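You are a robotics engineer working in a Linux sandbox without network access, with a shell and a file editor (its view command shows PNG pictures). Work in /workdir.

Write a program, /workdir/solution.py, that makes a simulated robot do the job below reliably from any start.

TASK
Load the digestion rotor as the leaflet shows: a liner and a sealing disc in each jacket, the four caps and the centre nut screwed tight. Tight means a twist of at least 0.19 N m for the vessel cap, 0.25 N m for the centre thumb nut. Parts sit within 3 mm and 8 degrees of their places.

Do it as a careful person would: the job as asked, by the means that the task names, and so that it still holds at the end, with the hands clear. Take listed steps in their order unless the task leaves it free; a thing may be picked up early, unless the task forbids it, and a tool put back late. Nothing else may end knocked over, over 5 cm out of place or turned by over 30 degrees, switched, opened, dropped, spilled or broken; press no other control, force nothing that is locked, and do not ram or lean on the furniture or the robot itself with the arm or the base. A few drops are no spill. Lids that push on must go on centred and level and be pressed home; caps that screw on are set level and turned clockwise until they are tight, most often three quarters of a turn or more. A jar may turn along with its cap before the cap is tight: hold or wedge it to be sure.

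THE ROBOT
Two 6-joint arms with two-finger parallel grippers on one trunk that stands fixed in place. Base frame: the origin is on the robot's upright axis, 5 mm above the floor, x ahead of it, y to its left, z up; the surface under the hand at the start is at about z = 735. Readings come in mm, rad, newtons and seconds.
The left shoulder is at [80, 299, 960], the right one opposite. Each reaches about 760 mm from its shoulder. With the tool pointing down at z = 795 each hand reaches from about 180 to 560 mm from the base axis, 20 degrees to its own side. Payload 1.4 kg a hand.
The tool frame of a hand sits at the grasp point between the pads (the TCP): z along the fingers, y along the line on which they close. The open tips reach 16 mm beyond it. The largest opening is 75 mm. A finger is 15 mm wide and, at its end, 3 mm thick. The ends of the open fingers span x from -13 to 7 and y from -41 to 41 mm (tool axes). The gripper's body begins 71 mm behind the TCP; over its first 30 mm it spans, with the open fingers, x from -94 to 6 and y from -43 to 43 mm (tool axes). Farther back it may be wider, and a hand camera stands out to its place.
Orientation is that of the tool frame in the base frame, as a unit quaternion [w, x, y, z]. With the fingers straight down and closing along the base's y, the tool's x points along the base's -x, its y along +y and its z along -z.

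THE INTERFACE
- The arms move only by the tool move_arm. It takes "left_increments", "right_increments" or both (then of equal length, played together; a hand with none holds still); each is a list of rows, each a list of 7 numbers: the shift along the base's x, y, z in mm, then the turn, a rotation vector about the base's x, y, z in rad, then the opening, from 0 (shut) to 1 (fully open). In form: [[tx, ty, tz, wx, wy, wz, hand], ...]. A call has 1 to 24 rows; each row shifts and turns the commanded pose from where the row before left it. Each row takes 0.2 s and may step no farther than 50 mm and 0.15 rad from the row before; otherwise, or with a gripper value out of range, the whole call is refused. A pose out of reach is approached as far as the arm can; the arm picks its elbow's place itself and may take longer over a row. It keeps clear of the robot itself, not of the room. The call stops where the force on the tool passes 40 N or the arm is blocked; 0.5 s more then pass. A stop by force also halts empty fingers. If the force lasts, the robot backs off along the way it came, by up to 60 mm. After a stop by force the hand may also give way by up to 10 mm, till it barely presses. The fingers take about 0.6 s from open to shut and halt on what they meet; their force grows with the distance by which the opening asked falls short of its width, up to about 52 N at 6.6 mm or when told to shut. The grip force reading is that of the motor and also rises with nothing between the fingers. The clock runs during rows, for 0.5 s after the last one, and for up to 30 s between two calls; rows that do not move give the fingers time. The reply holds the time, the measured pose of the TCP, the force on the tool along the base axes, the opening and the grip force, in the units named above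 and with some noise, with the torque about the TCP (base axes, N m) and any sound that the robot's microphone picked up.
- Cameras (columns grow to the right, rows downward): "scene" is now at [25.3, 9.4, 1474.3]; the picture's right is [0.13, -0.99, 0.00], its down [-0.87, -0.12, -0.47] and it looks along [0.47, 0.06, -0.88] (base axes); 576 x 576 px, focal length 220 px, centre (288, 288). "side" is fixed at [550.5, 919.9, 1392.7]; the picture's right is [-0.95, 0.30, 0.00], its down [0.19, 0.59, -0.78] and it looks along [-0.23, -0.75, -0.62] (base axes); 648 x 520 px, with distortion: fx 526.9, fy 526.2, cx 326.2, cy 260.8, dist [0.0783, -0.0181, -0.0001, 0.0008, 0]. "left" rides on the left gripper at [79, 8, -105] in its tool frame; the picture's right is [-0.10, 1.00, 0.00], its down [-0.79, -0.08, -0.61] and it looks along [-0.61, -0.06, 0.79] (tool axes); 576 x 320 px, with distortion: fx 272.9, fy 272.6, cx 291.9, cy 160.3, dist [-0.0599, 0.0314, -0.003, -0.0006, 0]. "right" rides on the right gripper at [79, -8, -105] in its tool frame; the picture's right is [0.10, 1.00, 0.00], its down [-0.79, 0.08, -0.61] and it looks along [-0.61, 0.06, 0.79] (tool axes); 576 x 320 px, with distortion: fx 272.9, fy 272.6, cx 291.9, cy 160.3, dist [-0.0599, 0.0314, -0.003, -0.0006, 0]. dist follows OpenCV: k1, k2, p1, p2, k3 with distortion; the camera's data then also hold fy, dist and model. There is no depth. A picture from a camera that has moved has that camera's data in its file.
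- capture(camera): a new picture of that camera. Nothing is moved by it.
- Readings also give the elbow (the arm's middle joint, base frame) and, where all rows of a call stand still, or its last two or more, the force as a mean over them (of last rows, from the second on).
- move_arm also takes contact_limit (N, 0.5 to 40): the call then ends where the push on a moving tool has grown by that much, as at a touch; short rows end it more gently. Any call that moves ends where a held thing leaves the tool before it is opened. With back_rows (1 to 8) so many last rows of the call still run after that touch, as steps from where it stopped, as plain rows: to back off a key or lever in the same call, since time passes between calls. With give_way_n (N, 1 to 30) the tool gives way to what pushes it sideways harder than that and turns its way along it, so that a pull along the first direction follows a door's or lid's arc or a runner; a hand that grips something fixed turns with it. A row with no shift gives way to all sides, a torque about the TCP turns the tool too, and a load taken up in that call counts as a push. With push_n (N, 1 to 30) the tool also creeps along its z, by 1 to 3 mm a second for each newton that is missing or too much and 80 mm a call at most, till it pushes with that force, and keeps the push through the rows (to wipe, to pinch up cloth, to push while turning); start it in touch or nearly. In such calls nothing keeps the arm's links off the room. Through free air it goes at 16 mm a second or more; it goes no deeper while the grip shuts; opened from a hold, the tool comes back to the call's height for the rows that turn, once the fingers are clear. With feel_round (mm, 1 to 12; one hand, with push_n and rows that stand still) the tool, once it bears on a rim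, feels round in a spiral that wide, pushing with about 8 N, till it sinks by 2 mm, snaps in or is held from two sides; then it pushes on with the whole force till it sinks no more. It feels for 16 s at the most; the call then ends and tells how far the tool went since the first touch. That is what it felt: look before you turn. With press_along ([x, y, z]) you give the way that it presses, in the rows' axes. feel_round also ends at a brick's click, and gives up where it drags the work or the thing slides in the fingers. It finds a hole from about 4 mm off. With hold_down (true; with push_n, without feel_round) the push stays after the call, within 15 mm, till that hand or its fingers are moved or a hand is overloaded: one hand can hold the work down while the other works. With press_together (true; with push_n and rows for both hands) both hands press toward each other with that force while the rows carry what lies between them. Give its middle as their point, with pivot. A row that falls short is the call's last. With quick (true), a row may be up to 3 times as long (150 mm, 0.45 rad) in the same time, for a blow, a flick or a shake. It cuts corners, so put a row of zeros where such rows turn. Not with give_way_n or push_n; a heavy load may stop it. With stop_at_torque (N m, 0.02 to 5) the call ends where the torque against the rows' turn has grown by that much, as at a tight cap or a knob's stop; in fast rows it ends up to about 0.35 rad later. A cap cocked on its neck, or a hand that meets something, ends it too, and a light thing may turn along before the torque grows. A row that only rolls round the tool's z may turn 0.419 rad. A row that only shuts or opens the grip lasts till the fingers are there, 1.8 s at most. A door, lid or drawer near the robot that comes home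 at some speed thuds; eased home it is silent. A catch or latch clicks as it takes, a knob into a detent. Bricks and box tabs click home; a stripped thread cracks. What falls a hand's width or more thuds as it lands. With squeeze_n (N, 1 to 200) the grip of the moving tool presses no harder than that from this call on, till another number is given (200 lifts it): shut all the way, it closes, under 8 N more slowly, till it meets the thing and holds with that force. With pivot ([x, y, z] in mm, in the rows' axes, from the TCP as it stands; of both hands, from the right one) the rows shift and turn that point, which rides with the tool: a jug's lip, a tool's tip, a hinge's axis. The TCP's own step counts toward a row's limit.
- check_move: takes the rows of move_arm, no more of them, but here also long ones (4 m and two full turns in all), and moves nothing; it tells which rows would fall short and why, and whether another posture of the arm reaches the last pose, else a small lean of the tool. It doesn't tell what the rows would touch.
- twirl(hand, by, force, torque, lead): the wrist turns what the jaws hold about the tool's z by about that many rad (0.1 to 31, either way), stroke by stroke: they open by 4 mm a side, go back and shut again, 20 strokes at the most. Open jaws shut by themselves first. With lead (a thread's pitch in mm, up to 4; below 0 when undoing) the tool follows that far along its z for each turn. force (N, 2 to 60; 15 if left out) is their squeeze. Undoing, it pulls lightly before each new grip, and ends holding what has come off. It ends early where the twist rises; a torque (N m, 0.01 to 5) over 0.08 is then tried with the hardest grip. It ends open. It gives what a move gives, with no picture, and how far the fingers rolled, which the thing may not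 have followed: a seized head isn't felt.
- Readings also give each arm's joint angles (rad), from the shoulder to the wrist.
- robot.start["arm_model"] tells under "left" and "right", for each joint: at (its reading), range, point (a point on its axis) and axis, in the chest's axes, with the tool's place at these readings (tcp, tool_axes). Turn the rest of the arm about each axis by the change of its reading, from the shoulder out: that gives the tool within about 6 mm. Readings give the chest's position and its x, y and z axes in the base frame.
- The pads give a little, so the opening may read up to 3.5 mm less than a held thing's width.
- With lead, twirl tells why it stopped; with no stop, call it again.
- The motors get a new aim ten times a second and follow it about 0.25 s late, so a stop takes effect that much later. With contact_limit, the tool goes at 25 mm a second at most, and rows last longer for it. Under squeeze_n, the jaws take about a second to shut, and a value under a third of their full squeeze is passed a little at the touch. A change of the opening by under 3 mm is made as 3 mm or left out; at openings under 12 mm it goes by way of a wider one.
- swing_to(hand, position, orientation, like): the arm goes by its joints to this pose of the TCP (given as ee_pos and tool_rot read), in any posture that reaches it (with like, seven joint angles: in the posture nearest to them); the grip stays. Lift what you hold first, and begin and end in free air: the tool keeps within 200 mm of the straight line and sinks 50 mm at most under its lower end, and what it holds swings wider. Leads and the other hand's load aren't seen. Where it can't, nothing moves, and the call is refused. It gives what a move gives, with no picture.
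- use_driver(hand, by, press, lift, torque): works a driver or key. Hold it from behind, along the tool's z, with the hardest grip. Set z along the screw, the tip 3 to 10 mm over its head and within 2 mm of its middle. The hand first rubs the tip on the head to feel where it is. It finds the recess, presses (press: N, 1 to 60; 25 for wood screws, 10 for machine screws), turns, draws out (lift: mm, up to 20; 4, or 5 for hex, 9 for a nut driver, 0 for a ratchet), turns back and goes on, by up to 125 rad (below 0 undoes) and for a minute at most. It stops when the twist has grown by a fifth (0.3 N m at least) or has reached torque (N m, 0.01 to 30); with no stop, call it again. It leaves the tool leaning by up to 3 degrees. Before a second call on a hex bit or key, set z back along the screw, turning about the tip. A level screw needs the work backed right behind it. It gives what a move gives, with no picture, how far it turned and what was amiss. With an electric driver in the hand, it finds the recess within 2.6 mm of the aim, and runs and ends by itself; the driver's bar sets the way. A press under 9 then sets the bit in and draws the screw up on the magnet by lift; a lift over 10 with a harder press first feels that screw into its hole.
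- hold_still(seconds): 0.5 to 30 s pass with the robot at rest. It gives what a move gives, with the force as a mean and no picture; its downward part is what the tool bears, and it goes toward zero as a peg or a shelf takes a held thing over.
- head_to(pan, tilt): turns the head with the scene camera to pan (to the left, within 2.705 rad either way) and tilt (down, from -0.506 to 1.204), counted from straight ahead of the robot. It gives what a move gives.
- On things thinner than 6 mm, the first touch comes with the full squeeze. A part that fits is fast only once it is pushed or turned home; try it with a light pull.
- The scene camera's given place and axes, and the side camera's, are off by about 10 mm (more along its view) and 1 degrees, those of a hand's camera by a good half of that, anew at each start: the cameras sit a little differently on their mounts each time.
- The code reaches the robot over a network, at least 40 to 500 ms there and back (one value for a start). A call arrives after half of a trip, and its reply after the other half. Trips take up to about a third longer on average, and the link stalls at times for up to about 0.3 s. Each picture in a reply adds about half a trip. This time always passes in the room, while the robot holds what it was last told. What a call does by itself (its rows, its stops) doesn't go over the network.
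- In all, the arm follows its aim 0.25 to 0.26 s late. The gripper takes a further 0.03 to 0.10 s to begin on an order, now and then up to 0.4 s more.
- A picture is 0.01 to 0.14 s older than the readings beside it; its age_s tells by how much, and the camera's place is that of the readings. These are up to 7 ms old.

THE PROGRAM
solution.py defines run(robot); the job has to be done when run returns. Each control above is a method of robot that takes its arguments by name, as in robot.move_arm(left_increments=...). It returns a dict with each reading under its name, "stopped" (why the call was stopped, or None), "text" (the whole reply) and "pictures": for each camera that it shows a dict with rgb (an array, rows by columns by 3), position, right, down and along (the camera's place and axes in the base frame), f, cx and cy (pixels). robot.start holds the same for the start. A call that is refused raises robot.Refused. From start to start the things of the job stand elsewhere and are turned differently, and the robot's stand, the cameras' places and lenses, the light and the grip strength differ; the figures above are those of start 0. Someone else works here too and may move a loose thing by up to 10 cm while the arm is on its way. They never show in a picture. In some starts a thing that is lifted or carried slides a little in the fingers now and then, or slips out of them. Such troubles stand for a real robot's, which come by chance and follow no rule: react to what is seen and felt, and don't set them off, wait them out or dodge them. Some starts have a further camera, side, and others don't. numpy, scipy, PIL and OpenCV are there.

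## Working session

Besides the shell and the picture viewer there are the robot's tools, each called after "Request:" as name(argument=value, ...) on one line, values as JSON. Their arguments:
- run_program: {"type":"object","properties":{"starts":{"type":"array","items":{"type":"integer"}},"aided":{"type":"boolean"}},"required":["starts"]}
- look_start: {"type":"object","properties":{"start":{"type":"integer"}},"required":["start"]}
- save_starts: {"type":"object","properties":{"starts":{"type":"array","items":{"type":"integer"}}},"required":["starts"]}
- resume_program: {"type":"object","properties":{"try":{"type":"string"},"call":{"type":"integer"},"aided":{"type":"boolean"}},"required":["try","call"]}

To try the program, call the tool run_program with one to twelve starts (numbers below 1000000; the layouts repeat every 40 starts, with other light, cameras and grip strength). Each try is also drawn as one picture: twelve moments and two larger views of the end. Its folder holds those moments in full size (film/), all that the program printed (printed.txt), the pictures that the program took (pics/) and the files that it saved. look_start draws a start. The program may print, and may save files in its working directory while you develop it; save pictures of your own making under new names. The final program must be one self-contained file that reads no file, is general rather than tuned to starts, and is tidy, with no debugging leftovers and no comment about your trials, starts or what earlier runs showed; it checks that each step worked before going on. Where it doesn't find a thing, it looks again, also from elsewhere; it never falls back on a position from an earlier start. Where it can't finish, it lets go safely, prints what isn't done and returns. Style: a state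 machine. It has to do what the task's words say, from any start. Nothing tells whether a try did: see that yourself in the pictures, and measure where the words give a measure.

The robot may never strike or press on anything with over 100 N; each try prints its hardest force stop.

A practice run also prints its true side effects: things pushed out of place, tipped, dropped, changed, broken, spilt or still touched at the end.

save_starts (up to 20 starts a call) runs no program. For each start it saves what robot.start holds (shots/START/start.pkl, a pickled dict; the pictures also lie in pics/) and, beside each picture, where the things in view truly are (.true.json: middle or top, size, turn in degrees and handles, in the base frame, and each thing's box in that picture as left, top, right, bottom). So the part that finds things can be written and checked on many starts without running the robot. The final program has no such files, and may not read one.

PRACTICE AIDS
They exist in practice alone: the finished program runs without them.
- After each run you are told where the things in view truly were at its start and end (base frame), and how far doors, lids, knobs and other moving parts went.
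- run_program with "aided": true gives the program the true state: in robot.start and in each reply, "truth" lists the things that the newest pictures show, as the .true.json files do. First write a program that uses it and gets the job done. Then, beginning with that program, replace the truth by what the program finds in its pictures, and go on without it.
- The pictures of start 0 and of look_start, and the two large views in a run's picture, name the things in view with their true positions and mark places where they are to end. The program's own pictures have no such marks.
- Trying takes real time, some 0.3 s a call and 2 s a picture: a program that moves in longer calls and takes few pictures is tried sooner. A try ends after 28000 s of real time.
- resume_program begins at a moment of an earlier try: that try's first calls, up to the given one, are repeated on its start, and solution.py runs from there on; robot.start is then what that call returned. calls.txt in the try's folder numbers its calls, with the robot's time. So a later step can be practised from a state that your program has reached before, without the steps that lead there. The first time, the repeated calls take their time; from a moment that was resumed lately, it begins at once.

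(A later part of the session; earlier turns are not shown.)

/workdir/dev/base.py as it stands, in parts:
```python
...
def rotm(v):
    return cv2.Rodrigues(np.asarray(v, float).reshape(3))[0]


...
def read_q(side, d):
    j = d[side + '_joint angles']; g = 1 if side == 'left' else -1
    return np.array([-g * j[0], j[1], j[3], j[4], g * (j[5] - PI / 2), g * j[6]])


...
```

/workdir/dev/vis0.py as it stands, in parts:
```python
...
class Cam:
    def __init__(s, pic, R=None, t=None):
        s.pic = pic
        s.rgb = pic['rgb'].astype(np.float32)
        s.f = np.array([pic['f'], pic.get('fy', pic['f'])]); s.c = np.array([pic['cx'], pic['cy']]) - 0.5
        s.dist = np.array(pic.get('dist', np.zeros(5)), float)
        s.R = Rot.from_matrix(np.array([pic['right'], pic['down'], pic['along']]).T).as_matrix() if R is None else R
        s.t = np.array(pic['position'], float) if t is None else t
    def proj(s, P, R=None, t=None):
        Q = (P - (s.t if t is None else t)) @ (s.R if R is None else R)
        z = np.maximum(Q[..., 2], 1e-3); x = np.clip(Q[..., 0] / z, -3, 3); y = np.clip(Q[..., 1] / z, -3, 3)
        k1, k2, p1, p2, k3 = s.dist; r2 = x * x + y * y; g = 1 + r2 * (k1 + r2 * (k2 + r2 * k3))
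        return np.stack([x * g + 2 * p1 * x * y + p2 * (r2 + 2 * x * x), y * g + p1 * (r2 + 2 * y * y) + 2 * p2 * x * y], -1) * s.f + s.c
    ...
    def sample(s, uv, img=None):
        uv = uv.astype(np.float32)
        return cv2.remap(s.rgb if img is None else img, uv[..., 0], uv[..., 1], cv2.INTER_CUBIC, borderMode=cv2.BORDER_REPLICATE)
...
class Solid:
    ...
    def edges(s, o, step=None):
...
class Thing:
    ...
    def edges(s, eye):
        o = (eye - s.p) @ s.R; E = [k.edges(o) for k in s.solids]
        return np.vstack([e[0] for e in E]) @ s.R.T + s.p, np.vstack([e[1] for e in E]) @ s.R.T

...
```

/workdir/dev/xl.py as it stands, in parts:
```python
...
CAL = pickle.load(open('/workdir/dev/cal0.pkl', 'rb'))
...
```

View /workdir/v/a.png

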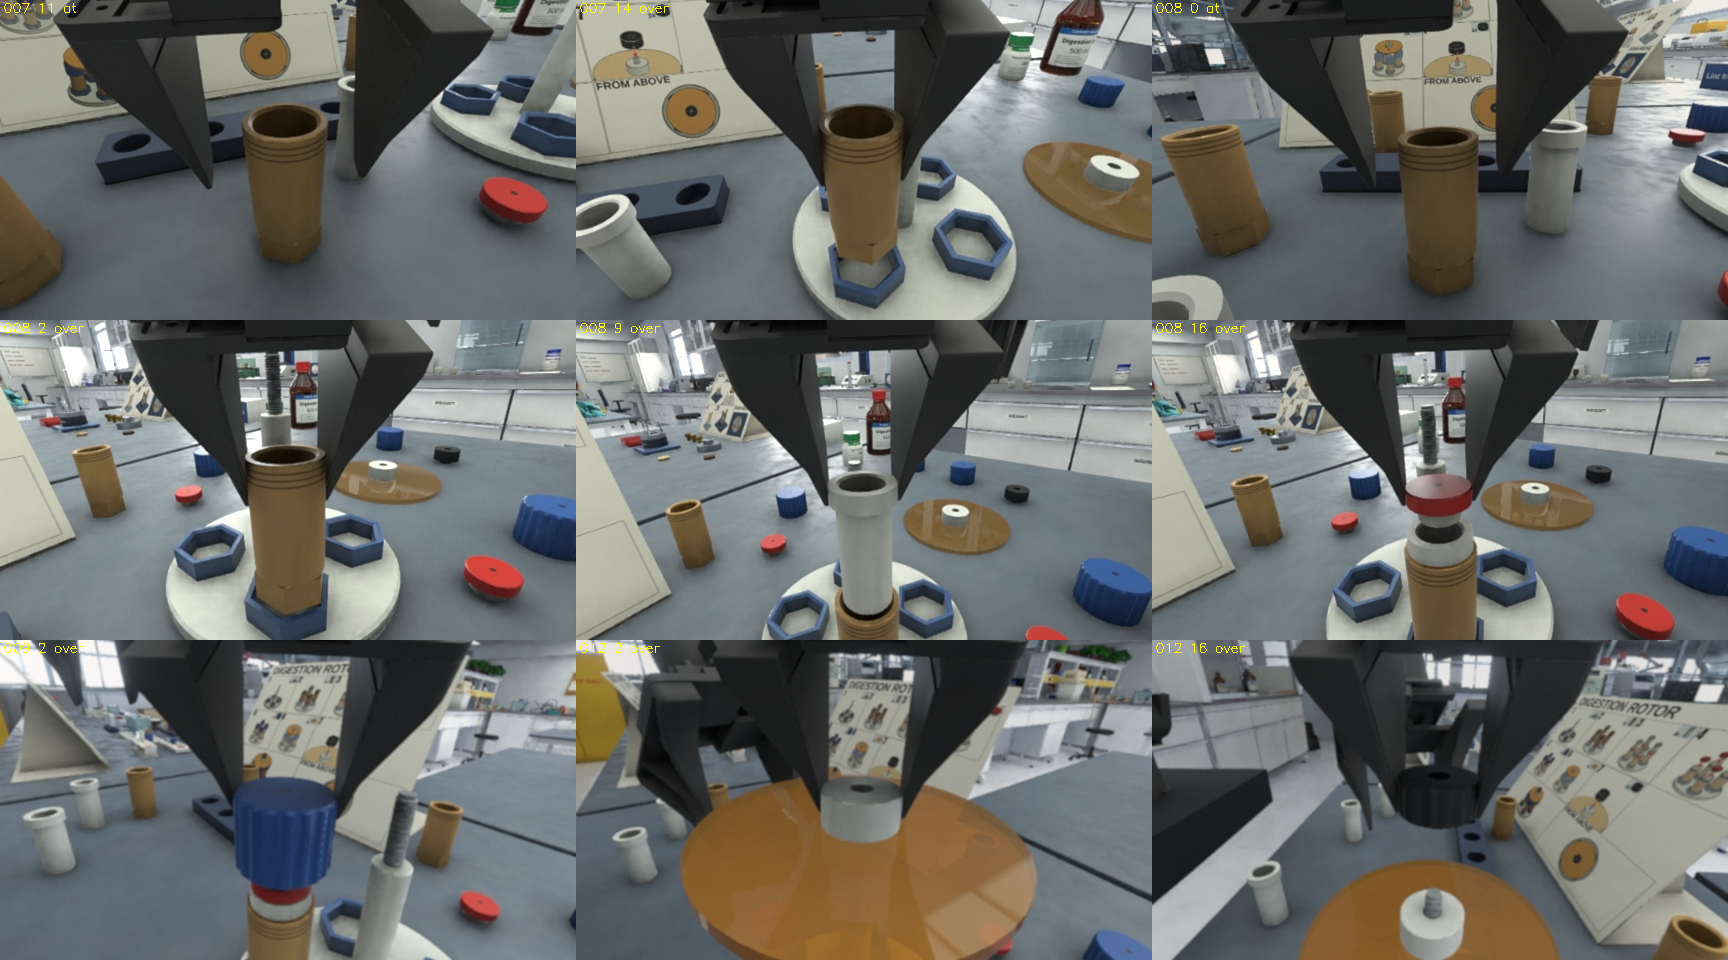

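```bash
mkdir -p /workdir/src; cd /workdir; cat > dev/g3.py <<'EOF'
from xl import *
from PIL import Image
LOG = pickle.load(open('../runs/006_start0/log.pkl', 'rb'))
G=[l for l in LOG if l['tag'] in('gap','rotor')]
Z=np.array([14,12,10,7,4,0,-4,-8,-12,-18,-24,-30,-36,-42,-48.])
res={}
for l in G:
    P,Rm,tm=CAL[l['cam']]; c=Cam(l['pic'], rotm(P['mount'][:3])@Rm, tm+P['mount'][3:])
    g=l['d'][l['cam']+'_finger_gap']/2
    if g<15: continue
    for s in (1,-1):
        for z in Z:
            for name in 'oi':
                t=np.arange(-4,4,.1) if name=='o' else np.arange(-12,12,.3)
                if name=='o':
                    v=np.interp(-z,[-16,12,52],[2.5,7,23])+t; X=np.c_[7+0*t,s*(g+v),z+0*t]
                else:
                    v=np.interp(-z,[-16,3,27,43],[-4,-20,-40,-60])-t; X=np.c_[v,s*g+0*t,z+0*t]
                p=c.sample(c.proj(X)[None])[0].mean(1); d=p[10:]-p[:-10]; j=d.argmax()
                if d[j]>15 and 0<j<len(d)-1: res.setdefault((name,l['cam'],s,round(g/8)),{}).setdefault(z,[]).append(v[j+5])
print(Z)
for k in sorted(res): print(k, np.array([np.median(res[k].get(z,[np.nan])) for z in Z]).round(1))
ims=[]
for l in (G[0],G[6],G[5],G[11]):
    print(l['d'][l['cam']+'_finger_gap'])
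l=max([l for l in G if l['cam']=='left'][:12],key=lambda l:l['d']['left_finger_gap'])
im=cv2.resize((255*(l['pic']['rgb']/255)**.6).astype(np.uint8)[::-1,::-1][:210,30:530],None,fx=3,fy=3,interpolation=cv2.INTER_CUBIC)
Image.fromarray(im).save('../v/a.png')
EOF
cd dev; python3 g3.py
```

```text
[ 14.  12.  10.   7.   4.   0.  -4.  -8. -12. -18. -24. -30. -36. -42. -48.]
('i', 'left', -1, 2) [ -9.3  -8.9 -11.5 -15.5 -16.8 -19.3 -29.2 -25.1 -24.8 -27.7 -31.2   nan   nan -54.    nan]
('i', 'left', -1, 3) [ -7.5  -8.  -10.9 -13.1 -15.3 -18.7 -29.2 -24.8 -25.7 -29.2 -32.7 -36.6   nan   nan   nan]
('i', 'left', -1, 4) [ -6.   -8.6 -10.9 -13.4 -15.9 -18.7 -21.4 -31.4 -34.1 -30.7 -33.6 -37.5 -42.3 -52.5 -49.8]
('i', 'left', -1, 5) [ -6.6  -8.   -9.7 -12.2 -14.7 -18.1 -20.8 -23.6 -26.9 -30.7 -34.2 -38.7 -42.9 -56.4 -52.2]
('i', 'left', 1, 2) [ -5.4 -15.2 -13.6 -11.   -8.7 -11.2 -28.6 -24.2 -19.7   nan -42.3 -33.6 -47.7   nan   nan]
('i', 'left', 1, 3) [ -5.4  -4.1  -2.5   nan -14.1 -16.  -28.6 -24.2 -20.    nan -45.3 -52.5   nan   nan   nan]
('i', 'left', 1, 4) [ -6.9   nan -16.3 -14.6 -12.3 -16.3 -29.2 -24.2 -22.7 -27.4 -28.8   nan   nan   nan   nan]
('i', 'left', 1, 5) [ -7.   -5.6  -7.9 -10.7 -13.5 -16.3 -19.9 -21.8 -23.3 -32.2 -33.  -34.8 -45.3 -54.6   nan]
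('i', 'right', -1, 2) [  nan   nan   nan   nan   nan   nan -14.5 -17.3 -18.5   nan   nan -45.3   nan   nan   nan]
('i', 'right', -1, 3) [ -7.2  -5.9  -9.4 -14.3 -17.4 -13.9 -17.5 -22.7 -22.4 -22.6 -27.3 -44.1   nan   nan   nan]
('i', 'right', -1, 4) [ -9.3  -7.7 -11.5 -14.9 -17.7 -18.7 -22.  -21.5 -23.9 -26.5 -29.7 -42.9   nan   nan   nan]
('i', 'right', -1, 5) [ -6.9  -8.9 -11.8 -13.4 -16.2 -19.9 -21.  -23.6 -26.3 -30.4 -33.  -36.6 -43.2 -56.5   nan]
('i', 'right', 1, 2) [ -5.7  -6.8 -11.2 -13.7 -13.5 -18.4 -19.9 -23.3 -24.5 -27.7 -30.  -50.1   nan   nan   nan]
('i', 'right', 1, 3) [ -6.6  -7.4 -12.1 -14.3 -15.6 -19.  -21.4 -23.9 -25.1 -28.  -32.1 -51.6   nan   nan   nan]
('i', 'right', 1, 4) [ -4.2  -8.9 -10.9 -13.4 -16.8 -17.8 -26.5 -26.  -26.6 -30.7 -35.1 -52.5 -42.3   nan -50.1]
('i', 'right', 1, 5) [ -6.9 -10.4 -11.5 -14.  -16.5 -19.9 -21.7 -24.5 -27.2 -30.7 -36.8 -39.6 -44.1 -50.2 -52.2]
('o', 'left', -1, 2) [ nan  1.9  2.3  2.8  3.4  4.2  4.9  5.7  6.2  8.4 11.  13.4 15.8 18.5 20.9]
('o', 'left', -1, 3) [ nan  1.9  2.3  2.8  3.4  4.2  4.9  5.6  6.2  8.3 10.8 13.4 16.  18.5 23.9]
('o', 'left', -1, 4) [ nan  1.8  2.2  6.9  6.9  6.9  7.8  5.5  6.2  8.4 10.9 16.4 15.9  nan 21. ]
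('o', 'left', -1, 5) [ 2.3  1.8  2.3  2.8  3.2  4.   4.8  5.5  6.2  8.3 10.9 13.4 16.  18.4 21. ]
('o', 'left', 1, 2) [ nan  3.   3.5  3.9  4.4  nan  6.1  6.7  7.2  9.3 11.6 14.3  nan 19.3 22. ]
('o', 'left', 1, 3) [ nan  2.8  3.3  3.8  4.3  nan  nan  6.5  8.3  9.2 11.5 14.1 16.8  nan 21.6]
('o', 'left', 1, 4) [ nan  2.6  3.   3.6  4.   nan  nan  6.3  7.   9.  11.3 13.8 16.6 18.8 21.3]
('o', 'left', 1, 5) [ 3.8  2.4  2.9  3.3  3.9  4.6  5.4  6.2  6.8  8.7 11.1 13.6 16.2 18.7 21.1]
('o', 'right', -1, 2) [ 2.4  2.8  3.3  3.7  4.3  5.   5.7  6.5  7.1  9.6 12.  14.7 17.1 19.6 22. ]
('o', 'right', -1, 3) [ 2.5  2.7  3.2  3.7  4.2  5.   5.6  6.5  7.   9.5 11.9 14.6 17.  19.6 22. ]
('o', 'right', -1, 4) [ 2.2  2.5  3.   3.3  3.9  4.8  5.3  6.   6.9  9.3 11.7 14.4 16.8 19.3 24.3]
('o', 'right', -1, 5) [ 2.1  2.4  2.8  3.4  3.8  4.4  5.3  6.   6.8  9.2 11.7 14.3 16.7 19.2 21.6]
('o', 'right', 1, 2) [ 2.4  2.6  2.9  nan  nan  8.3  9.   6.2  7.   9.3 11.8 14.3 16.9 21.6 21.8]
('o', 'right', 1, 3) [ 2.   2.4  2.9  3.1  3.9  4.8  7.9  6.1  6.8  9.3 11.6 14.2 16.6 19.2 21.8]
('o', 'right', 1, 4) [ 2.   2.   nan  3.8  3.8  4.4  nan  9.2  6.7  9.  11.3 14.1 16.5 18.9 21.6]
('o', 'right', 1, 5) [ 2.1  2.2  2.6  3.1  3.5  4.3  5.1  5.8  6.4  8.8 11.3 13.9 16.4 18.9 21.5]
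60.1
60.1
74.8
75.0
```

View /workdir/v/a.png

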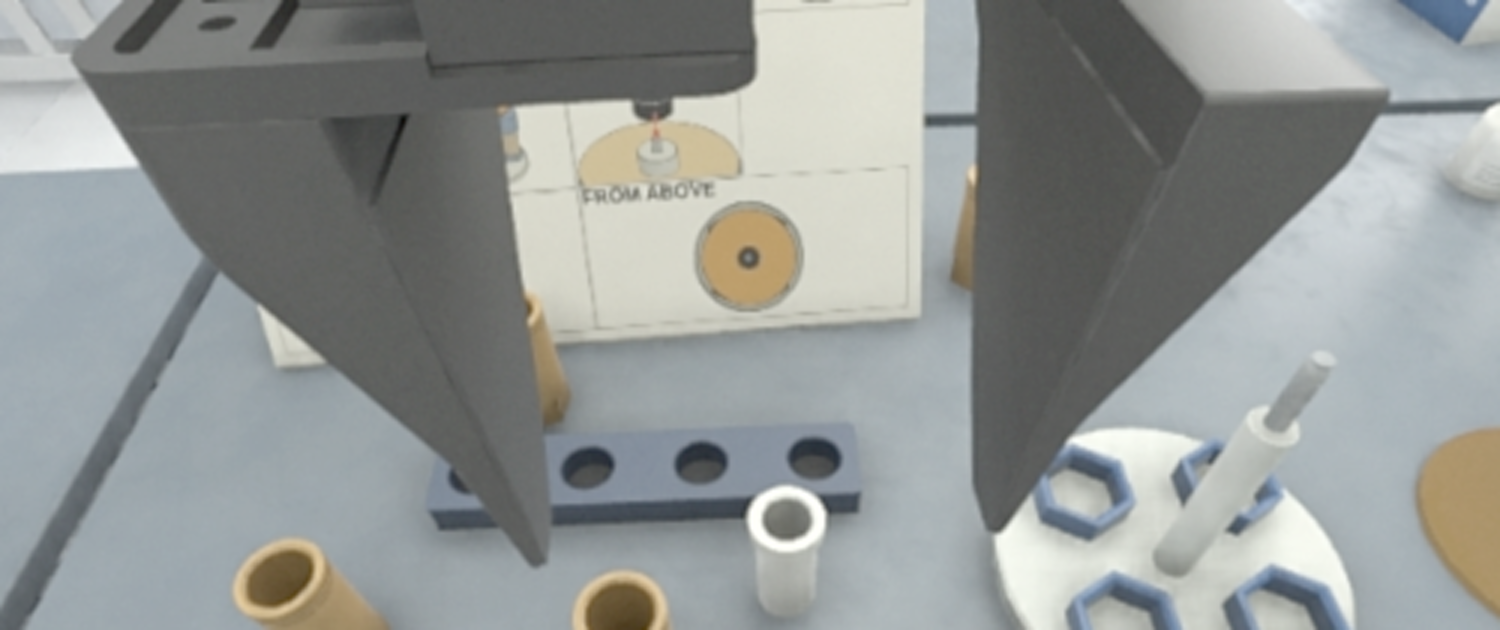

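```bash
cd /workdir; cat > src/10_geometry.py <<'EOF'
"""Load a digestion rotor: jackets, liners, sealing discs, caps, shield and centre nut.

Lengths are in mm and angles in rad. One Kalman filter holds the places of all things together
with the errors of both arms and all cameras; it is fed with the outlines seen in each picture.
A state machine (class Job) surveys the bench, then fetches, seats and checks one part at a time.
"""
import math
from collections import namedtuple

import cv2
import numpy as np
from scipy.spatial.transform import Rotation

PI = math.pi
EYE = np.eye(3)
SIDES = ('left', 'right')


# ---------------------------------------------------------------- geometry

def rotm(vector):
    return cv2.Rodrigues(np.asarray(vector, float))[0]


def rotv(matrix):
    return Rotation.from_matrix(matrix).as_rotvec()


def rx(angle):
    c, s = math.cos(angle), math.sin(angle)
    return np.array([[1, 0, 0], [0, c, -s], [0, s, c]])


def ry(angle):
    c, s = math.cos(angle), math.sin(angle)
    return np.array([[c, 0, s], [0, 1, 0], [-s, 0, c]])


def rz(angle):
    c, s = math.cos(angle), math.sin(angle)
    return np.array([[c, -s, 0], [s, c, 0], [0, 0, 1]])


def up(height):
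    return np.array([0.0, 0.0, height])


def norm(vector):
    return np.sqrt(np.sum(np.square(vector), axis=-1))


def unit(vector):
    return vector / (norm(vector)[..., None] + 1e-12)


def apart(a, b):
    """Level distance between two points."""
    return math.hypot(a[0] - b[0], a[1] - b[1])


def bearing(vector):
    return math.atan2(vector[1], vector[0])


def wrap(angle, period=2 * PI):
    return (angle + period / 2) % period - period / 2


def lean(R):
    """Angle between a frame's z axis and the vertical."""
    return math.acos(max(-1.0, min(1.0, R[2, 2])))


def circle(radius, z, count):
    angles = np.arange(count) * 2 * PI / count
    return np.c_[radius * np.cos(angles), radius * np.sin(angles), np.full(count, float(z))]


def grid(*axes):
    return np.stack(np.meshgrid(*axes, indexing='ij'), -1).reshape(-1, len(axes)).astype(float)


def box_points(low, high, step):
    points = grid(*[np.linspace(a, b, math.ceil((b - a) / step) + 1) for a, b in zip(low, high)])
    return points[((points == low) | (points == high)).any(1)]


# ---------------------------------------------------------------- the robot's build

DOWN = np.diag([-1.0, 1.0, -1.0])
ARM_BASE = {'left': np.array([60.0, 300.0, 960.0]), 'right': np.array([60.0, -300.0, 960.0])}
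UPPER_ARM, FOREARM, FOREARM_BEND, WRIST_LINK = 264.0, math.hypot(245, 60), math.atan2(60, 245), 74.0
WRIST_TO_TCP = np.array([44.0, 0.0, 166.3])
JOINT_LOW = np.array([-2.58, -1.535, 0.40, -1.535, -1.535, -2.059])
JOINT_HIGH = np.array([2.58, 2.059, 3.054, 1.535, 1.535, 2.059])
FULL_GAP = 75.0
CHEST_PLATE = (np.array([-150.0, -445.0, 795.0]), np.array([163.0, 445.0, 895.0]))


def tool_axes(yaw, tilt):
    """Fingers down, closing level and across the yaw, and pointing forward by the tilt."""
    return rz(yaw) @ ry(-tilt) @ DOWN


def tool_yaw(R):
    return math.atan2(-R[0, 1], R[1, 1])


def link_ends(q):
    """Shoulder, elbow and the two wrist joints, from the arm's base."""
    swing, shoulder, elbow, wrist = q[:4]
    c, s, r, h = math.cos(swing), math.sin(swing), 20.0, 0.0
    points = [(r * c, r * s, h)]
    for length, angle in ((UPPER_ARM, shoulder), (FOREARM, shoulder + elbow - FOREARM_BEND),
                          (WRIST_LINK, shoulder + elbow + wrist)):
        r, h = r + length * math.sin(angle), h + length * math.cos(angle)
        points.append((r * c, r * s, h))
    return np.array(points)


def forward(q):
    """Pose of the TCP from the arm's base."""
    R = rz(q[0]) @ ry(q[1] + q[2] + q[3] - PI) @ rx(q[4]) @ rz(q[5]) @ DOWN
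    return link_ends(q)[3] + R @ WRIST_TO_TCP, R


def inverse(p, R):
    """Joint angles for a pose of the TCP from the arm's base, or None beyond the reach."""
    wrist = p - R @ WRIST_TO_TCP
    swing = bearing(wrist)
    M = rz(-swing) @ R @ DOWN
    pitch = math.atan2(M[0, 2], M[2, 2])
    r = math.hypot(wrist[0], wrist[1]) - 20 + WRIST_LINK * math.sin(pitch)
    h = wrist[2] + WRIST_LINK * math.cos(pitch)
    cosine = (r * r + h * h - UPPER_ARM ** 2 - FOREARM ** 2) / (2 * UPPER_ARM * FOREARM)
    if abs(cosine) > 1:
        return None
    bend = math.acos(cosine)
    shoulder = math.atan2(r, h) - math.atan2(FOREARM * math.sin(bend), UPPER_ARM + FOREARM * cosine)
    elbow = bend + FOREARM_BEND
    return np.array([swing, shoulder, elbow, pitch + PI - shoulder - elbow,
                     -math.asin(max(-1.0, min(1.0, M[1, 2]))), math.atan2(M[1, 0], M[1, 1])])


def jacobian(q):
    """Shift and turn of the TCP for a turn of each joint."""
    p, R = forward(q)
    columns = []
    for step in 1e-5 * np.eye(6):
        p1, R1 = forward(q + step)
        turn = R1 @ R.T
        columns.append(np.r_[p1 - p, turn[2, 1], turn[0, 2], turn[1, 0]] / 1e-5)
    return np.array(columns).T


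def joint_margin(q):
    return -1.0 if q is None else float(min((q - JOINT_LOW).min(), (JOINT_HIGH - q).min()))


def gravity_load(q):
    """Each joint's load from the arm's weight, scaled by how far that joint gives."""
    pitch = q[1] + q[2] + q[3] - PI
    wrist = -(99 + 60 * math.cos(q[4])) * math.sin(pitch)
    elbow = wrist + 2.4 * FOREARM * math.sin(q[1] + q[2] - FOREARM_BEND)
    shoulder = elbow + 3.6 * UPPER_ARM * math.sin(q[1])
    return np.array([0, shoulder, elbow, 4 * wrist, -240 * math.sin(q[4]) * math.cos(pitch), 0]) * 9.81e-3


def finger_points():
    points = []
    for z in np.r_[np.linspace(16, -55, 14), -62, -70]:
        rise = min(1.0, (16 - z) / 71)
        front, thick = -4 - 90 * rise, 3 + 22 * rise
        for x in np.linspace(front, 7, int((7 - front) / 6) + 2):
            points += [(x, 2 * rise, z), (x, thick, z)]
        for y in np.arange(2 * rise + 5, thick - 1, 5):
            points += [(front, y, z), (7, y, z)]
    return np.array(points)


FINGER = finger_points()
GRIPPER_BODY = np.vstack([box_points((-94, -43, -85), (6, 43, -66), 9),
                          box_points((-88, -30, -200), (-14, 30, -85), 15),
                          box_points((-14, -12, -116), (75, 12, -107), 12),
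                          box_points((72, -22, -132), (103, 22, -100), 12),
                          box_points((-80, -95, -200), (-8, 95, -136), 24)])
FINGER_BACK = np.array([(7, 0, 17), (7, 3, 17), (7, 7, -12), (7, 24, -52), (7, 24, -75), (7, 0, -75)], float)
FINGER_INSIDE = np.array([(7, 0, 17), (-6, 0, 17), (-19, 0, 0), (-45, 0, -36), (-90, 0, -60), (7, 0, -75)], float)
FINGER_OUTLINES = (((7, 2.3, 12), (7, 6.6, -12), 1), ((7, 7.4, -14), (7, 21.4, -48), 1),
                   ((-8.2, 0, 12), (-18, 0, 0), -1), ((-20.8, 0, -4), (-33.5, 0, -24), -1))


def hand_points(gap):
    """Points on the surface of the gripper, in the tool frame."""
    finger = FINGER + [0, gap / 2, 0]
    return np.vstack([finger, finger * [1, -1, 1], GRIPPER_BODY])


EOF
cat > src/20_belief.py <<'EOF'
# ---------------------------------------------------------------- what is believed

class Belief:
    """The joint covariance of all uncertain frames; each frame keeps its own mean."""

    def __init__(self):
        self.cov = np.zeros((0, 0))
        self.members = []

    def enrol(self, member, sigma):
        first = len(self.cov)
        self.cov = np.pad(self.cov, (0, len(sigma)))
        self.cov[first:, first:] = np.diag(np.square(sigma))
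        self.members.append(member)
        return slice(first, first + len(sigma))

    def means(self):
        return [member.mean() for member in self.members]

    def set_means(self, means, change):
        for member, mean in zip(self.members, means):
            member.set_mean(mean, change[member.slot])


class Frame:
    """An uncertain rigid pose within a parent frame."""

    def __init__(self, belief, parent, p, R, sigma):
        self.belief, self.parent, self.p, self.R = belief, parent, np.array(p, float), R
        self.slot = belief.enrol(self, sigma)

    def parent_pose(self):
        return self.parent.pose() if self.parent else (np.zeros(3), EYE)

    def pose(self):
        p, R = self.parent_pose()
        return p + R @ self.p, R @ self.R

    def mean(self):
        return self.p, self.R

    def set_mean(self, mean, change):
        self.p, self.R = mean[0] + change[:3], rotm(change[3:]) @ mean[1]

    def own_motions(self):
        return np.eye(6)

    def motions(self):
        """How the frame shifts at the world's origin and turns with each number of the belief."""
        total = self.parent.motions() if self.parent else np.zeros((6, len(self.belief.cov)))
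        axes, own = self.parent_pose()[1], self.own_motions()
        turn = axes @ own[3:]
        total[:, self.slot] = np.vstack([axes @ own[:3] + np.cross(self.pose()[0], turn.T).T, turn])
        return total

    def loosen(self, sigma, pivot=None):
        """Allow for a shift, and a turn about the pivot, both in the parent's axes."""
        spread = np.diag(np.array(sigma, float))
        if pivot is not None:
            spread[:3, 3:] = np.cross(spread[3:, 3:].T, self.p - pivot).T
        self.belief.cov[self.slot, self.slot] += spread @ spread.T

    def put(self, parent, p, R, sigma, pivot=None):
        """Start afresh from a pose within a parent."""
        self.parent, self.p, self.R = parent, np.array(p, float), R
        self.belief.cov[self.slot, :] = 0
        self.belief.cov[:, self.slot] = 0
        self.loosen(sigma, pivot)

    def pose_in(self, other):
        (p, R), (origin, axes) = self.pose(), other.pose()
        return (p - origin) @ axes, axes.T @ R


class Tool(Frame):
    """The true TCP. Each joint is off its reading by an offset, sag, play and a local remainder."""
    SIGMA = np.array([[12, 12, 12, 50, 50, 50], [0, 1.2, 1.5, 2.5, 3, 0],
                      [1.5, .8, .8, 1, 1, 1], [1, 1, 1.2, 2.5, 2.5, 2.5]]) * 1e-3
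    USUAL = np.array([[0, 0, 0, 0, 0, 0], [0, .6, .5, 2, 3.5, 0],
                      [-2.5, -1, -.5, -.5, -1, -.6], [0, 0, 0, 0, 0, 0]]) * 1e-3

    def __init__(self, belief, side, q):
        self.side, self.errors, self.q, self.play, self.gap = side, self.USUAL.copy(), q, np.zeros(6), FULL_GAP
        base = Frame(belief, None, ARM_BASE[side], EYE, [3, 3, 3, .006, .006, .003])
        super().__init__(belief, base, *forward(q), self.SIGMA.ravel())
        self.move(q, self.play)

    @staticmethod
    def causes(q, play):
        return np.array([np.ones(6), gravity_load(q), play, np.ones(6)])

    def true_angles(self, q, play):
        return q + (self.errors * self.causes(q, play)).sum(0)

    def move(self, q, play):
        """Take new readings; the local remainder fades as the arm goes elsewhere."""
        kept = math.exp(-norm(q - self.q) / 1.5)
        rest = slice(self.slot.stop - 6, self.slot.stop)
        self.belief.cov[rest, :] *= kept
        self.belief.cov[:, rest] *= kept
        self.belief.cov[rest, rest] += np.diag((1 - kept ** 2) * self.SIGMA[3] ** 2)
        self.q, self.play = q, play
        self.set_mean(self.errors * [[1], [1], [1], [kept]], np.zeros(24))

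    def mean(self):
        return self.errors

    def set_mean(self, mean, change):
        self.errors = mean + change.reshape(4, 6)
        self.p, self.R = forward(self.true_angles(self.q, self.play))

    def own_motions(self):
        joints = jacobian(self.true_angles(self.q, self.play))
        return np.hstack([joints * cause for cause in self.causes(self.q, self.play)])

    def pose_at(self, q):
        """Where the TCP would truly be at these readings."""
        (origin, axes), (p, R) = self.parent_pose(), forward(self.true_angles(q, np.zeros(6)))
        return origin + axes @ p, axes @ R

    def solve(self, p, R):
        """The readings at which the TCP truly has this pose, or None."""
        origin, axes = self.parent_pose()
        angles = inverse((p - origin) @ axes, axes.T @ R)
        if angles is None:
            return None
        q = angles - self.errors[0]
        return q + angles - self.true_angles(q, np.zeros(6))


EOF
cat > src/30_things.py <<'EOF'
# ---------------------------------------------------------------- the things of the job

OTHER, WHITE, OCHRE, RED, BLUE, BLACK, STEEL = range(7)
END, WALL, BORE = range(3)
HEX_NORMALS = circle(1, 0, 6)[:3, :2]


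class Solid:
    """A round or six-sided prism along z, with or without a bore."""

    def __init__(self, colour, radius, bottom, top, bore=0.0, six_sided=False, at=(0, 0)):
        self.colour, self.radius, self.bottom, self.top = colour, radius, bottom, top
        self.bore, self.six_sided, self.at = bore, six_sided, np.array([at[0], at[1], 0.0])
        if six_sided:
            outward, slide = np.repeat(circle(1, 0, 6), 4, 0), np.tile([-.39, -.13, .13, .39], 6)[:, None]
        else:
            outward, slide = circle(1, 0, 72 if radius > 40 else 28 if radius > 11 else 12), 0
        along = np.cross(up(1), outward)
        rings = [r * (outward + slide * along) + up(z) for r in (radius, bore) if r for z in (bottom, top)]
        self.rings, self.ring_tangents = np.vstack(rings), np.tile(along, (len(rings), 1))

    def crossing(self, eye, rays, radius):
        """Where rays enter and leave the endless prism of this radius."""
        if self.six_sided:
            start, rate = HEX_NORMALS @ eye[:2], rays[:, :2] @ HEX_NORMALS.T + 1e-12
            a, b = (-radius - start) / rate, (radius - start) / rate
            return np.minimum(a, b).max(1), np.maximum(a, b).min(1)
        a, b = rays[:, 0] ** 2 + rays[:, 1] ** 2 + 1e-12, rays[:, :2] @ eye[:2]
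        square = b * b - a * (eye[:2] @ eye[:2] - radius ** 2)
        root = np.sqrt(np.maximum(square, 0))
        return np.where(square > 0, (-b - root) / a, np.inf), np.where(square > 0, (root - b) / a, -np.inf)

    def hit(self, eye, rays):
        """Distance along each ray and the face that it meets."""
        eye = eye - self.at
        a, b = (self.bottom - eye[2]) / (rays[:, 2] + 1e-12), (self.top - eye[2]) / (rays[:, 2] + 1e-12)
        near, far = np.minimum(a, b), np.maximum(a, b)
        enter, leave = self.crossing(eye, rays, self.radius)
        distance, face = np.maximum(near, enter), np.where(enter > near, WALL, END)
        if self.bore:
            bore_enter, bore_leave = self.crossing(eye, rays, self.bore)
            within = (bore_enter < distance) & (distance < bore_leave)
            distance, face = np.where(within, bore_leave, distance), np.where(within, BORE, face)
        return np.where((distance < np.minimum(far, leave)) & (distance > 0), distance, np.inf), face

    def outline(self, eye):
        """Points on the rims and on the sides as seen from the eye, with their tangents."""
        eye = eye - self.at
        if self.six_sided:
            angles, radius = (np.arange(6) + .5) * PI / 3, self.radius / math.cos(PI / 6)
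        else:
            half = math.acos(min(1.0, self.radius / max(1e-6, math.hypot(eye[0], eye[1]))))
            angles, radius = bearing(eye) + np.array([-half, half]), self.radius
        count = int(np.clip((self.top - self.bottom) / 3, 2, 14))
        angle, z = grid(angles, self.bottom + (self.top - self.bottom) * (np.arange(count) + .5) / count).T
        sides = np.c_[radius * np.cos(angle), radius * np.sin(angle), z]
        return np.vstack([self.rings, sides]) + self.at, np.vstack([self.ring_tangents, np.tile(up(1), (len(z), 1))])


SOCKETS = np.array([(39.0, 39.0, 0), (-39.0, 39.0, 0), (-39.0, -39.0, 0), (39.0, -39.0, 0)])
ROTOR_SOLIDS = [Solid(WHITE, 88, 4, 15.6), Solid(WHITE, 9.8, 15.6, 125), Solid(STEEL, 4.2, 125, 163)] + \
               [Solid(BLUE, 22.8, 15.6, 31.6, 18.5, True, socket) for socket in SOCKETS]

# body: the prism that a search looks for; grip and width: where the fingers take the part;
# entry and seat: height of its foot over the bench where it first meets its place, and where it rests.
Kind = namedtuple('Kind', 'name count height radius body solids grip width entry seat')
ROTOR = Kind('rotor', 1, 163, 88, ROTOR_SOLIDS[0], ROTOR_SOLIDS, 0, 0, 0, 0)
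JACKET = Kind('jacket', 4, 80, 19.3, Solid(OCHRE, 18.2, 0, 80),
              [Solid(OCHRE, 17, 0, 19.5, 0, True), Solid(OCHRE, 18.2, 19.5, 69, 14.3), Solid(OCHRE, 18.8, 69, 80, 14.3)],
              70, 36.5, 31.6, 16)
LINER = Kind('liner', 4, 72, 17.2, Solid(WHITE, 14.8, 0, 72),
             [Solid(WHITE, 14.1, 0, 62.4, 11.1), Solid(WHITE, 17.2, 62.4, 72, 11.1)], 68, 33, 96, 34)
DISC = Kind('sealing disc', 4, 18, 16.4, Solid(RED, 16.35, 10, 18),
            [Solid(WHITE, 10.5, 0, 10), Solid(RED, 16.35, 10, 18)], 14.5, 31.7, 106, 96.5)
CAP = Kind('cap', 4, 38, 24, Solid(BLUE, 23.7, 0, 38), [Solid(BLUE, 23.7, 0, 38)], 31, 47.5, 114.5, 94)
SHIELD = Kind('shield', 1, 24, 76, Solid(OCHRE, 76, 0, 6),
              [Solid(OCHRE, 76, 0, 6), Solid(WHITE, 19.1, 6, 24, 4.7)], 16, 37.2, 163, 125)
NUT = Kind('centre nut', 1, 24, 19, Solid(BLACK, 19, 6, 24),
           [Solid(BLACK, 8, 0, 6), Solid(BLACK, 19, 6, 24, 4.7)], 15, 36.5, 163, 157)
LEAFLET_ORDER = (JACKET, LINER, DISC, CAP, SHIELD, NUT)


class Thing(Frame):
    """The rotor or a part. Its parent is the bench, the rotor or the tool that holds it."""

    def __init__(self, belief, kind):
        super().__init__(belief, None, np.zeros(3), EYE, np.zeros(6))
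        self.kind = kind
        self.support = 0.0      # share of its outline that the last picture of it confirmed
        self.seen_in = None     # the last picture that confirmed it
        self.missed = False     # a picture showed its place empty
        self.flats_known = False

    def centre(self):
        p, R = self.pose()
        return p + R[:, 2] * self.kind.height / 2

    def bound(self):
        return math.hypot(self.kind.radius, self.kind.height / 2) + 1

    def upright(self):
        return lean(self.pose()[1]) < 0.3


def cast(things, eye, rays):
    """For each ray the distance, colour and face of what it meets first."""
    nearest, colour, face = np.full(len(rays), np.inf), np.full(len(rays), OTHER), np.full(len(rays), END)
    for thing in things:
        offset = thing.centre() - eye
        close = np.flatnonzero(offset @ offset - (rays @ offset) ** 2 < thing.bound() ** 2)
        if not len(close):
            continue
        p, R = thing.pose()
        local_eye, local_rays = (eye - p) @ R, rays[close] @ R
        for solid in thing.kind.solids:
            distance, met = solid.hit(local_eye, local_rays)
            first = distance < nearest[close]
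            index = close[first]
            nearest[index], colour[index], face[index] = distance[first], solid.colour, met[first]
    return nearest, colour, face


EOF
cat > src/40_view.py <<'EOF'
# ---------------------------------------------------------------- pictures

def ramp(value, low, high):
    return np.clip((value - low) / (high - low), 0, 1)


def picture_pose(picture):
    axes = np.array([picture['right'], picture['down'], picture['along']]).T
    return np.array(picture['position'], float), Rotation.from_matrix(axes).as_matrix()


class View:
    """A picture with its lens, its camera's frame, and how well each pixel matches each colour."""

    def __init__(self, picture, camera, tools, bench_z):
        self.camera = camera
        self.raw = np.asarray(picture['rgb'])
        self.height, self.width = self.raw.shape[:2]
        self.focal = np.array([picture['f'], picture.get('fy', picture['f'])])
        self.middle = np.array([picture['cx'], picture['cy']]) - 0.5
        self.distortion = np.array(picture.get('dist', np.zeros(5)), float)
        self.eye, self.axes = camera.pose()
        self.mask_robot(tools)
        self.rgb = self.balanced(bench_z)
        self.likeness = self.classify(cv2.GaussianBlur(self.rgb, (0, 0), 0.6))

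    def project(self, points):
        local = (points - self.eye) @ self.axes
        depth = np.maximum(local[..., 2], 1e-3)
        x, y = np.clip(local[..., 0] / depth, -20, 20), np.clip(local[..., 1] / depth, -20, 20)
        k1, k2, p1, p2, k3 = self.distortion
        r2 = np.minimum(x * x + y * y, 2.0)
        gain = 1 + r2 * (k1 + r2 * (k2 + r2 * k3)) + 2 * p1 * y + 2 * p2 * x
        return np.stack([x * gain + p2 * r2, y * gain + p1 * r2], -1) * self.focal + self.middle

    def rays(self, pixels):
        level = (np.asarray(pixels, float).reshape(-1, 1, 2) - self.middle) / self.focal
        level = cv2.undistortPoints(level, EYE, self.distortion).reshape(-1, 2)
        return unit(np.c_[level, np.ones(len(level))] @ self.axes.T)

    @staticmethod
    def sample(image, pixels, beyond=0.0):
        flat = np.clip(pixels, -9, 9999).astype(np.float32).reshape(-1, 2)
        sheet = np.resize(flat, (len(flat) // 512 + 1, 512, 2))
        values = cv2.remap(image, sheet, None, cv2.INTER_LINEAR, borderValue=beyond)
        return values.reshape((-1,) + image.shape[2:])[:len(flat)].reshape(pixels.shape[:-1] + image.shape[2:])

    def mm_per_pixel(self, points):
        return norm(points - self.eye) / self.focal[0]

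    def paint(self, mask, points, hull=True):
        points = points[(points - self.eye) @ self.axes[:, 2] > 15]
        if len(points) > 2:
            pixels = self.project(points).round().astype(np.int32)
            cv2.fillPoly(mask, [cv2.convexHull(pixels) if hull else pixels], 1.0)

    def mask_robot(self, tools):
        """Mark where the robot hides the bench (hidden) and where it hides a held part (covered)."""
        hidden, covered = np.zeros((2, self.height, self.width), np.float32)
        self.paint(hidden, box_points(*CHEST_PLATE, 40))
        for tool in tools:
            p, R = tool.pose()
            for sign in (1, -1):
                back, inside = [(face + [0, tool.gap / 2, 0]) * [1, sign, 1] @ R.T + p
                                for face in (FINGER_BACK, FINGER_INSIDE)]
                if tool is self.camera.parent:
                    self.paint(covered, back, False)
                    self.paint(hidden, inside, False)
                else:
                    self.paint(hidden, np.vstack([back, inside]))
            if tool is self.camera.parent:
                self.paint(covered, box_points((-94, -45, -90), (7, 45, -58), 20) @ R.T + p)
                continue
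            self.paint(hidden, GRIPPER_BODY @ R.T + p)
            joints = link_ends(tool.q) + ARM_BASE[tool.side]
            ball = 48 * unit(box_points((-1, -1, -1), (1, 1, 1), 1))
            for a, b in zip(joints, joints[1:]):
                self.paint(hidden, np.vstack([ball + a + (b - a) * share for share in np.linspace(0, 1, 5)]))
        self.covered = cv2.dilate(covered, np.ones((3, 3)))
        self.hidden = cv2.dilate(np.maximum(hidden, covered), np.ones((7, 7)))
        for mask in (self.covered, self.hidden):
            mask[:4], mask[-4:], mask[:, :4], mask[:, -4:] = 1, 1, 1, 1

    def balanced(self, bench_z):
        """The picture with its brightness and colour cast set by the bench top."""
        rgb, bench = self.raw.astype(np.float32), np.array([100, 112, 122], np.float32)
        pixels = grid(np.arange(6, self.width, 6), np.arange(6, self.height, 6))
        rays = self.rays(pixels)
        spots = self.eye + rays * ((bench_z - self.eye[2]) / np.minimum(rays[:, 2], -1e-3))[:, None]
        colours = self.sample(rgb, pixels) + 1
        blueness = np.log(colours[:, 2] / colours[:, 0])
        plain = (abs(spots[:, 0] - 480) < 320) & (abs(spots[:, 1]) < 750) & (abs(blueness - 0.2) < 0.17) & \
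                (colours[:, 1] > 45) & (colours[:, 1] < 185) & (self.sample(self.hidden, pixels) < 0.5)
        if plain.sum() < 40:
            return rgb
        level = np.percentile(colours[plain, 1], 40)
        tint = np.median(colours[plain] / colours[plain, 1:2], 0)
        return rgb * (np.clip(bench / bench[1] / tint, 0.88, 1.14) * np.clip(108 / level, 0.6, 1.8)).astype(np.float32)

    @staticmethod
    def classify(rgb):
        red, green, blue = np.log(rgb + 6).transpose(2, 0, 1)
        warmth, redness, light = red - blue, red - green, rgb[..., 1]
        grey = ramp(warmth, -0.17, -0.09) * ramp(warmth, 0.30, 0.18)
        reddish = ramp(redness - 0.62 * warmth, -0.03, 0.08)
        likeness = {WHITE: grey * ramp(light, 70, 115),
                    OCHRE: ramp(warmth, 0.22, 0.45) * ramp(redness, 0.03, 0.12) * (1 - reddish),
                    RED: ramp(redness, 0.15, 0.4) * reddish,
                    BLUE: ramp(warmth, -0.30, -0.48),
                    BLACK: ramp(light, 90, 65) * ramp(abs(warmth + 0.03), 0.27, 0.15)}
        likeness[STEEL] = grey
        return {colour: np.ascontiguousarray(image, np.float32) for colour, image in likeness.items()}

    def shows(self, colour, points):
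        """Mean likeness over the last axis of the points, and the share of them in plain view."""
        pixels = self.project(points)
        clear = 1 - self.sample(self.hidden, pixels, 1.0)
        return (self.sample(self.likeness[colour], pixels) * clear).sum(-1) / (clear.sum(-1) + 0.5), clear.mean(-1)

    def match(self, kind, feet, axes):
        """How much it looks as if a part had its foot and its axis so, for many such poses."""
        body = kind.body
        sight = feet + axes * (body.bottom + body.top) / 2 - self.eye
        across = unit(np.cross(axes, sight))
        away = np.cross(across, axes) * -np.sign((sight * axes).sum(-1, keepdims=True) + 1e-9)
        levels = np.linspace(body.bottom + 1, body.top - 1, 4)
        inner = np.vstack([circle(0.75 * body.radius, z, 8) for z in levels])
        arc = circle(1, 0, 8)[1:4]
        rim = np.vstack([np.tile([(1, 0, 0), (-1, 0, 0)], (4, 1)), arc, -arc])
        rim_levels = np.r_[np.repeat(levels, 2), [body.top + 3] * 3, [body.bottom - 3] * 3]
        frames = np.stack([across, away, axes + 0 * across], 1)
        radius = body.radius + np.maximum(4, 2 * norm(sight) / self.focal[0])
        outer = rim * radius[:, None, None] + rim_levels[:, None] * up(1)
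        filled, visible = self.shows(body.colour, feet[:, None] + inner @ frames)
        spilt, _ = self.shows(body.colour, feet[:, None] + outer @ frames)
        return (filled - 0.8 * spilt) * ramp(visible, 0.15, 0.6)


class Outline:
    """Points on the visible edges of a frame, and where a view shows these edges."""

    def __init__(self, view, frame, points, tangents, colours, darker):
        self.view, self.frame, self.points, self.tangents = view, frame, points, tangents
        self.colours, self.darker = colours, darker
        self.found, self.normals, self.trust = np.zeros((len(points), 2)), None, np.zeros(len(points))

    @staticmethod
    def trace(view, frame, points, tangents):
        p, R = frame.pose()
        placed = points @ R.T + p
        pixels = view.project(placed)
        along = unit(view.project(placed + 0.2 * tangents @ R.T) - pixels)
        return placed, pixels, np.c_[along[:, 1], -along[:, 0]]

    @classmethod
    def of_thing(cls, view, thing, scene):
        p, R = thing.pose()
        pieces = [solid.outline((view.eye - p) @ R) for solid in thing.kind.solids]
        points, tangents = (np.vstack(column) for column in zip(*pieces))
        placed, pixels, normals = cls.trace(view, thing, points, tangents)
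        mask = view.covered if thing.parent is view.camera.parent else view.hidden
        index = np.flatnonzero(view.sample(mask, pixels, 1.0) < 0.5)
        if not len(index):
            return cls(view, thing, points[index], tangents[index], np.zeros((0, 2), int), np.zeros(0))
        probes = pixels[index, None] + np.array([-2.2, -0.4, 0.4, 2.2])[:, None] * normals[index, None]
        depth, colour, face = (column.reshape(-1, 4) for column in cast(scene, view.eye, view.rays(probes)))
        surface, distance = 3 * colour + face, norm(placed[index] - view.eye)
        clean = (surface[:, 0] == surface[:, 1]) & (surface[:, 2] == surface[:, 3]) & \
                (surface[:, 1] != surface[:, 2]) & (depth[:, 1:3].min(1) > distance - 12) & \
                (depth[:, 1:3].max(1) > distance - 3)
        darker = ((face[:, 2] == BORE) * 1.0 - (face[:, 1] == BORE)) * (colour[:, 1] == colour[:, 2])
        return cls(view, thing, points[index[clean]], tangents[index[clean]], colour[clean, 1:3], darker[clean])

    @classmethod
    def of_fingers(cls, view, tool):
        points, tangents, outward = [], [], []
        for sign in (1, -1):
            for a, b, side in FINGER_OUTLINES:
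                line = (np.linspace(a, b, 10) + [0, tool.gap / 2, 0]) * [1, sign, 1]
                points.append(line)
                tangents.append(np.tile(unit(line[1] - line[0]), (10, 1)))
                outward.append(np.tile([0, sign * side, 0], (10, 1)))
        points, tangents = np.vstack(points), np.vstack(tangents)
        _, pixels, normals = cls.trace(view, tool, points, tangents)
        beside = cls.trace(view, tool, points + np.vstack(outward), tangents)[1]
        leaving = ((beside - pixels) * normals).sum(1) > 0
        colours = np.where(leaving[:, None], [BLACK, OTHER], [OTHER, BLACK])
        return cls(view, tool, points, tangents, colours, np.where(leaving, -1.0, 1.0))

    def search(self, reach):
        """Look across each edge, this many pixels either way, for the step between its two colours."""
        view = self.view
        _, pixels, normals = self.trace(view, self.frame, self.points, self.tangents)
        offsets = np.arange(-reach - 2.5, reach + 2.51, 0.5)
        lines = pixels[:, None] + offsets[:, None] * normals[:, None]
        along = np.c_[-normals[:, 1], normals[:, 0]][:, None]
        profile = np.sqrt(sum(view.sample(view.rgb, lines + k * along) for k in (-1, 0, 1)) / 3 + 10)
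        step = profile[:, 6:-2] - profile[:, 2:-6]
        strength = norm(step)
        like = np.zeros((2,) + lines.shape[:2])
        for colour, image in view.likeness.items():
            for side in (0, 1):
                rows = self.colours[:, side] == colour
                if rows.any():
                    like[side, rows] = view.sample(image, lines[rows])
        before, after = like[:, :, :-8], like[:, :, 8:]
        same = (self.colours[:, :1] == self.colours[:, 1:])
        fits_before = np.where(self.colours[:, :1] == OTHER, 1 - 0.75 * before[1], 0.15 + 0.85 * before[0])
        fits_after = np.where(self.colours[:, 1:] == OTHER, 1 - 0.75 * after[0], 0.15 + 0.85 * after[1])
        fits = np.where(same, 0.6 * np.maximum(fits_before, fits_after), fits_before * fits_after)
        quality = (ramp(strength, 0.35, 1.6) * fits * (self.darker[:, None] * step.sum(-1) <= 0))[:, 1:-1]
        quality *= (strength[:, 1:-1] >= strength[:, 2:]) & (strength[:, 1:-1] > strength[:, :-2])
        offsets = offsets[5:-5]
        best = (quality * np.sqrt(np.minimum(strength[:, 1:-1], 4)) * np.exp(-0.5 * (offsets / reach) ** 2)).argmax(1)
        rows = np.arange(len(best))
        a, b, c = (strength[rows, best + k] for k in range(3))
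        shift = offsets[best] + np.clip(0.25 * (a - c) / np.minimum(a - 2 * b + c, -1e-6), -0.25, 0.25)
        self.found, self.normals = pixels + shift[:, None] * normals, normals
        self.trust = ramp(quality[rows, best], 0.05, 0.5)

    def misses(self):
        p, R = self.frame.pose()
        return ((self.found - self.view.project(self.points @ R.T + p)) * self.normals).sum(1)

    def slopes(self):
        """How far each edge moves in the picture with a shift or turn of the frame against the camera."""
        p, R = self.frame.pose()
        placed = self.points @ R.T + p
        moved = self.view.project(placed[:, None] + 0.01 * EYE) - self.view.project(placed)[:, None]
        by_shift = (moved * self.normals[:, None]).sum(-1) / 0.01
        return np.c_[by_shift, np.cross(placed, by_shift)]

    def support(self):
        return float(np.mean(np.minimum(1, 2.5 * self.trust) * ramp(abs(self.misses()), 1.8, 0.9)))


def correct(belief, view, outlines, prior, change, tolerance):
    """One round of the iterated Kalman update. Returns the change from the prior and the new covariance."""
    size = len(belief.cov)
    information, pull = np.zeros((size, size)), np.zeros(size)
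    camera = view.camera.motions()
    for outline in outlines:
        misses, slopes = outline.misses(), outline.slopes()
        weights = outline.trust / (1 + (misses / tolerance) ** 2) ** 2
        weights = weights / (0.45 ** 2 * (1 + weights.sum() / 15))
        relative = outline.frame.motions() - camera
        information += relative.T @ (slopes.T * weights @ slopes) @ relative
        pull += relative.T @ (slopes.T @ (weights * misses))
    cov = np.linalg.solve(np.eye(size) + belief.cov @ information, belief.cov)
    change = cov @ (pull + information @ change)
    belief.set_means(prior, change)
    view.eye, view.axes = view.camera.pose()
    return change, (cov + cov.T) / 2


EOF
cat > build.sh <<'EOF'
#!/bin/bash
cat /workdir/src/*.py > /workdir/dev/sol.py
EOF
chmod +x build.sh; ./build.sh
cat > dev/t1.py <<'EOF'
import os; os.environ['OMP_NUM_THREADS']='1'
from sol import *
import pickle, sys
from PIL import Image
from base import read_q
PALC={WHITE:(255,255,255),OCHRE:(255,160,0),RED:(255,0,60),BLUE:(0,80,255),BLACK:(0,200,0)}
def classimg(v):
    im=sum(v.likeness[c][...,None]*np.array(PALC[c]) for c in PALC)
    im=np.clip(im,0,255)*(1-0.6*v.hidden[...,None])+v.hidden[...,None]*[60,0,60]
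    return im.astype(np.uint8)
def mk(d,name):
    B=Belief(); tools={s:Tool(B,s,read_q(s,d)) for s in SIDES}
    pic=d['pictures'][name]; p,R=picture_pose(pic)
    if name=='scene': cam=Frame(B,None,p,R,[10]*3+[.02]*3)
    else:
        tp,tR=forward(tools[name].q); tp=tp+ARM_BASE[name]; cam=Frame(B,tools[name],(p-tp)@tR,tR.T@R,[5]*3+[.01]*3)
    return View(pic,cam,tools.values(),740)
if __name__=='__main__':
    rows=[]
    for k in sys.argv[1:]:
        d=pickle.load(open(f'../shots/{k}/start.pkl','rb')); r=[]
        for n in ('left','right','scene'):
            v=mk(d,n); a,b=np.clip(v.rgb,0,255).astype(np.uint8),classimg(v)
            r.append(np.vstack([a[::-1,::-1],b[::-1,::-1]]) if n!='scene' else np.vstack([a[130:450],b[130:450]]))
        rows.append(np.hstack(r))
    Image.fromarray(np.vstack(rows)).save('../v/a.png')
EOF
cd dev; python3 t1.py 5 22
```

```text
(no output)
```

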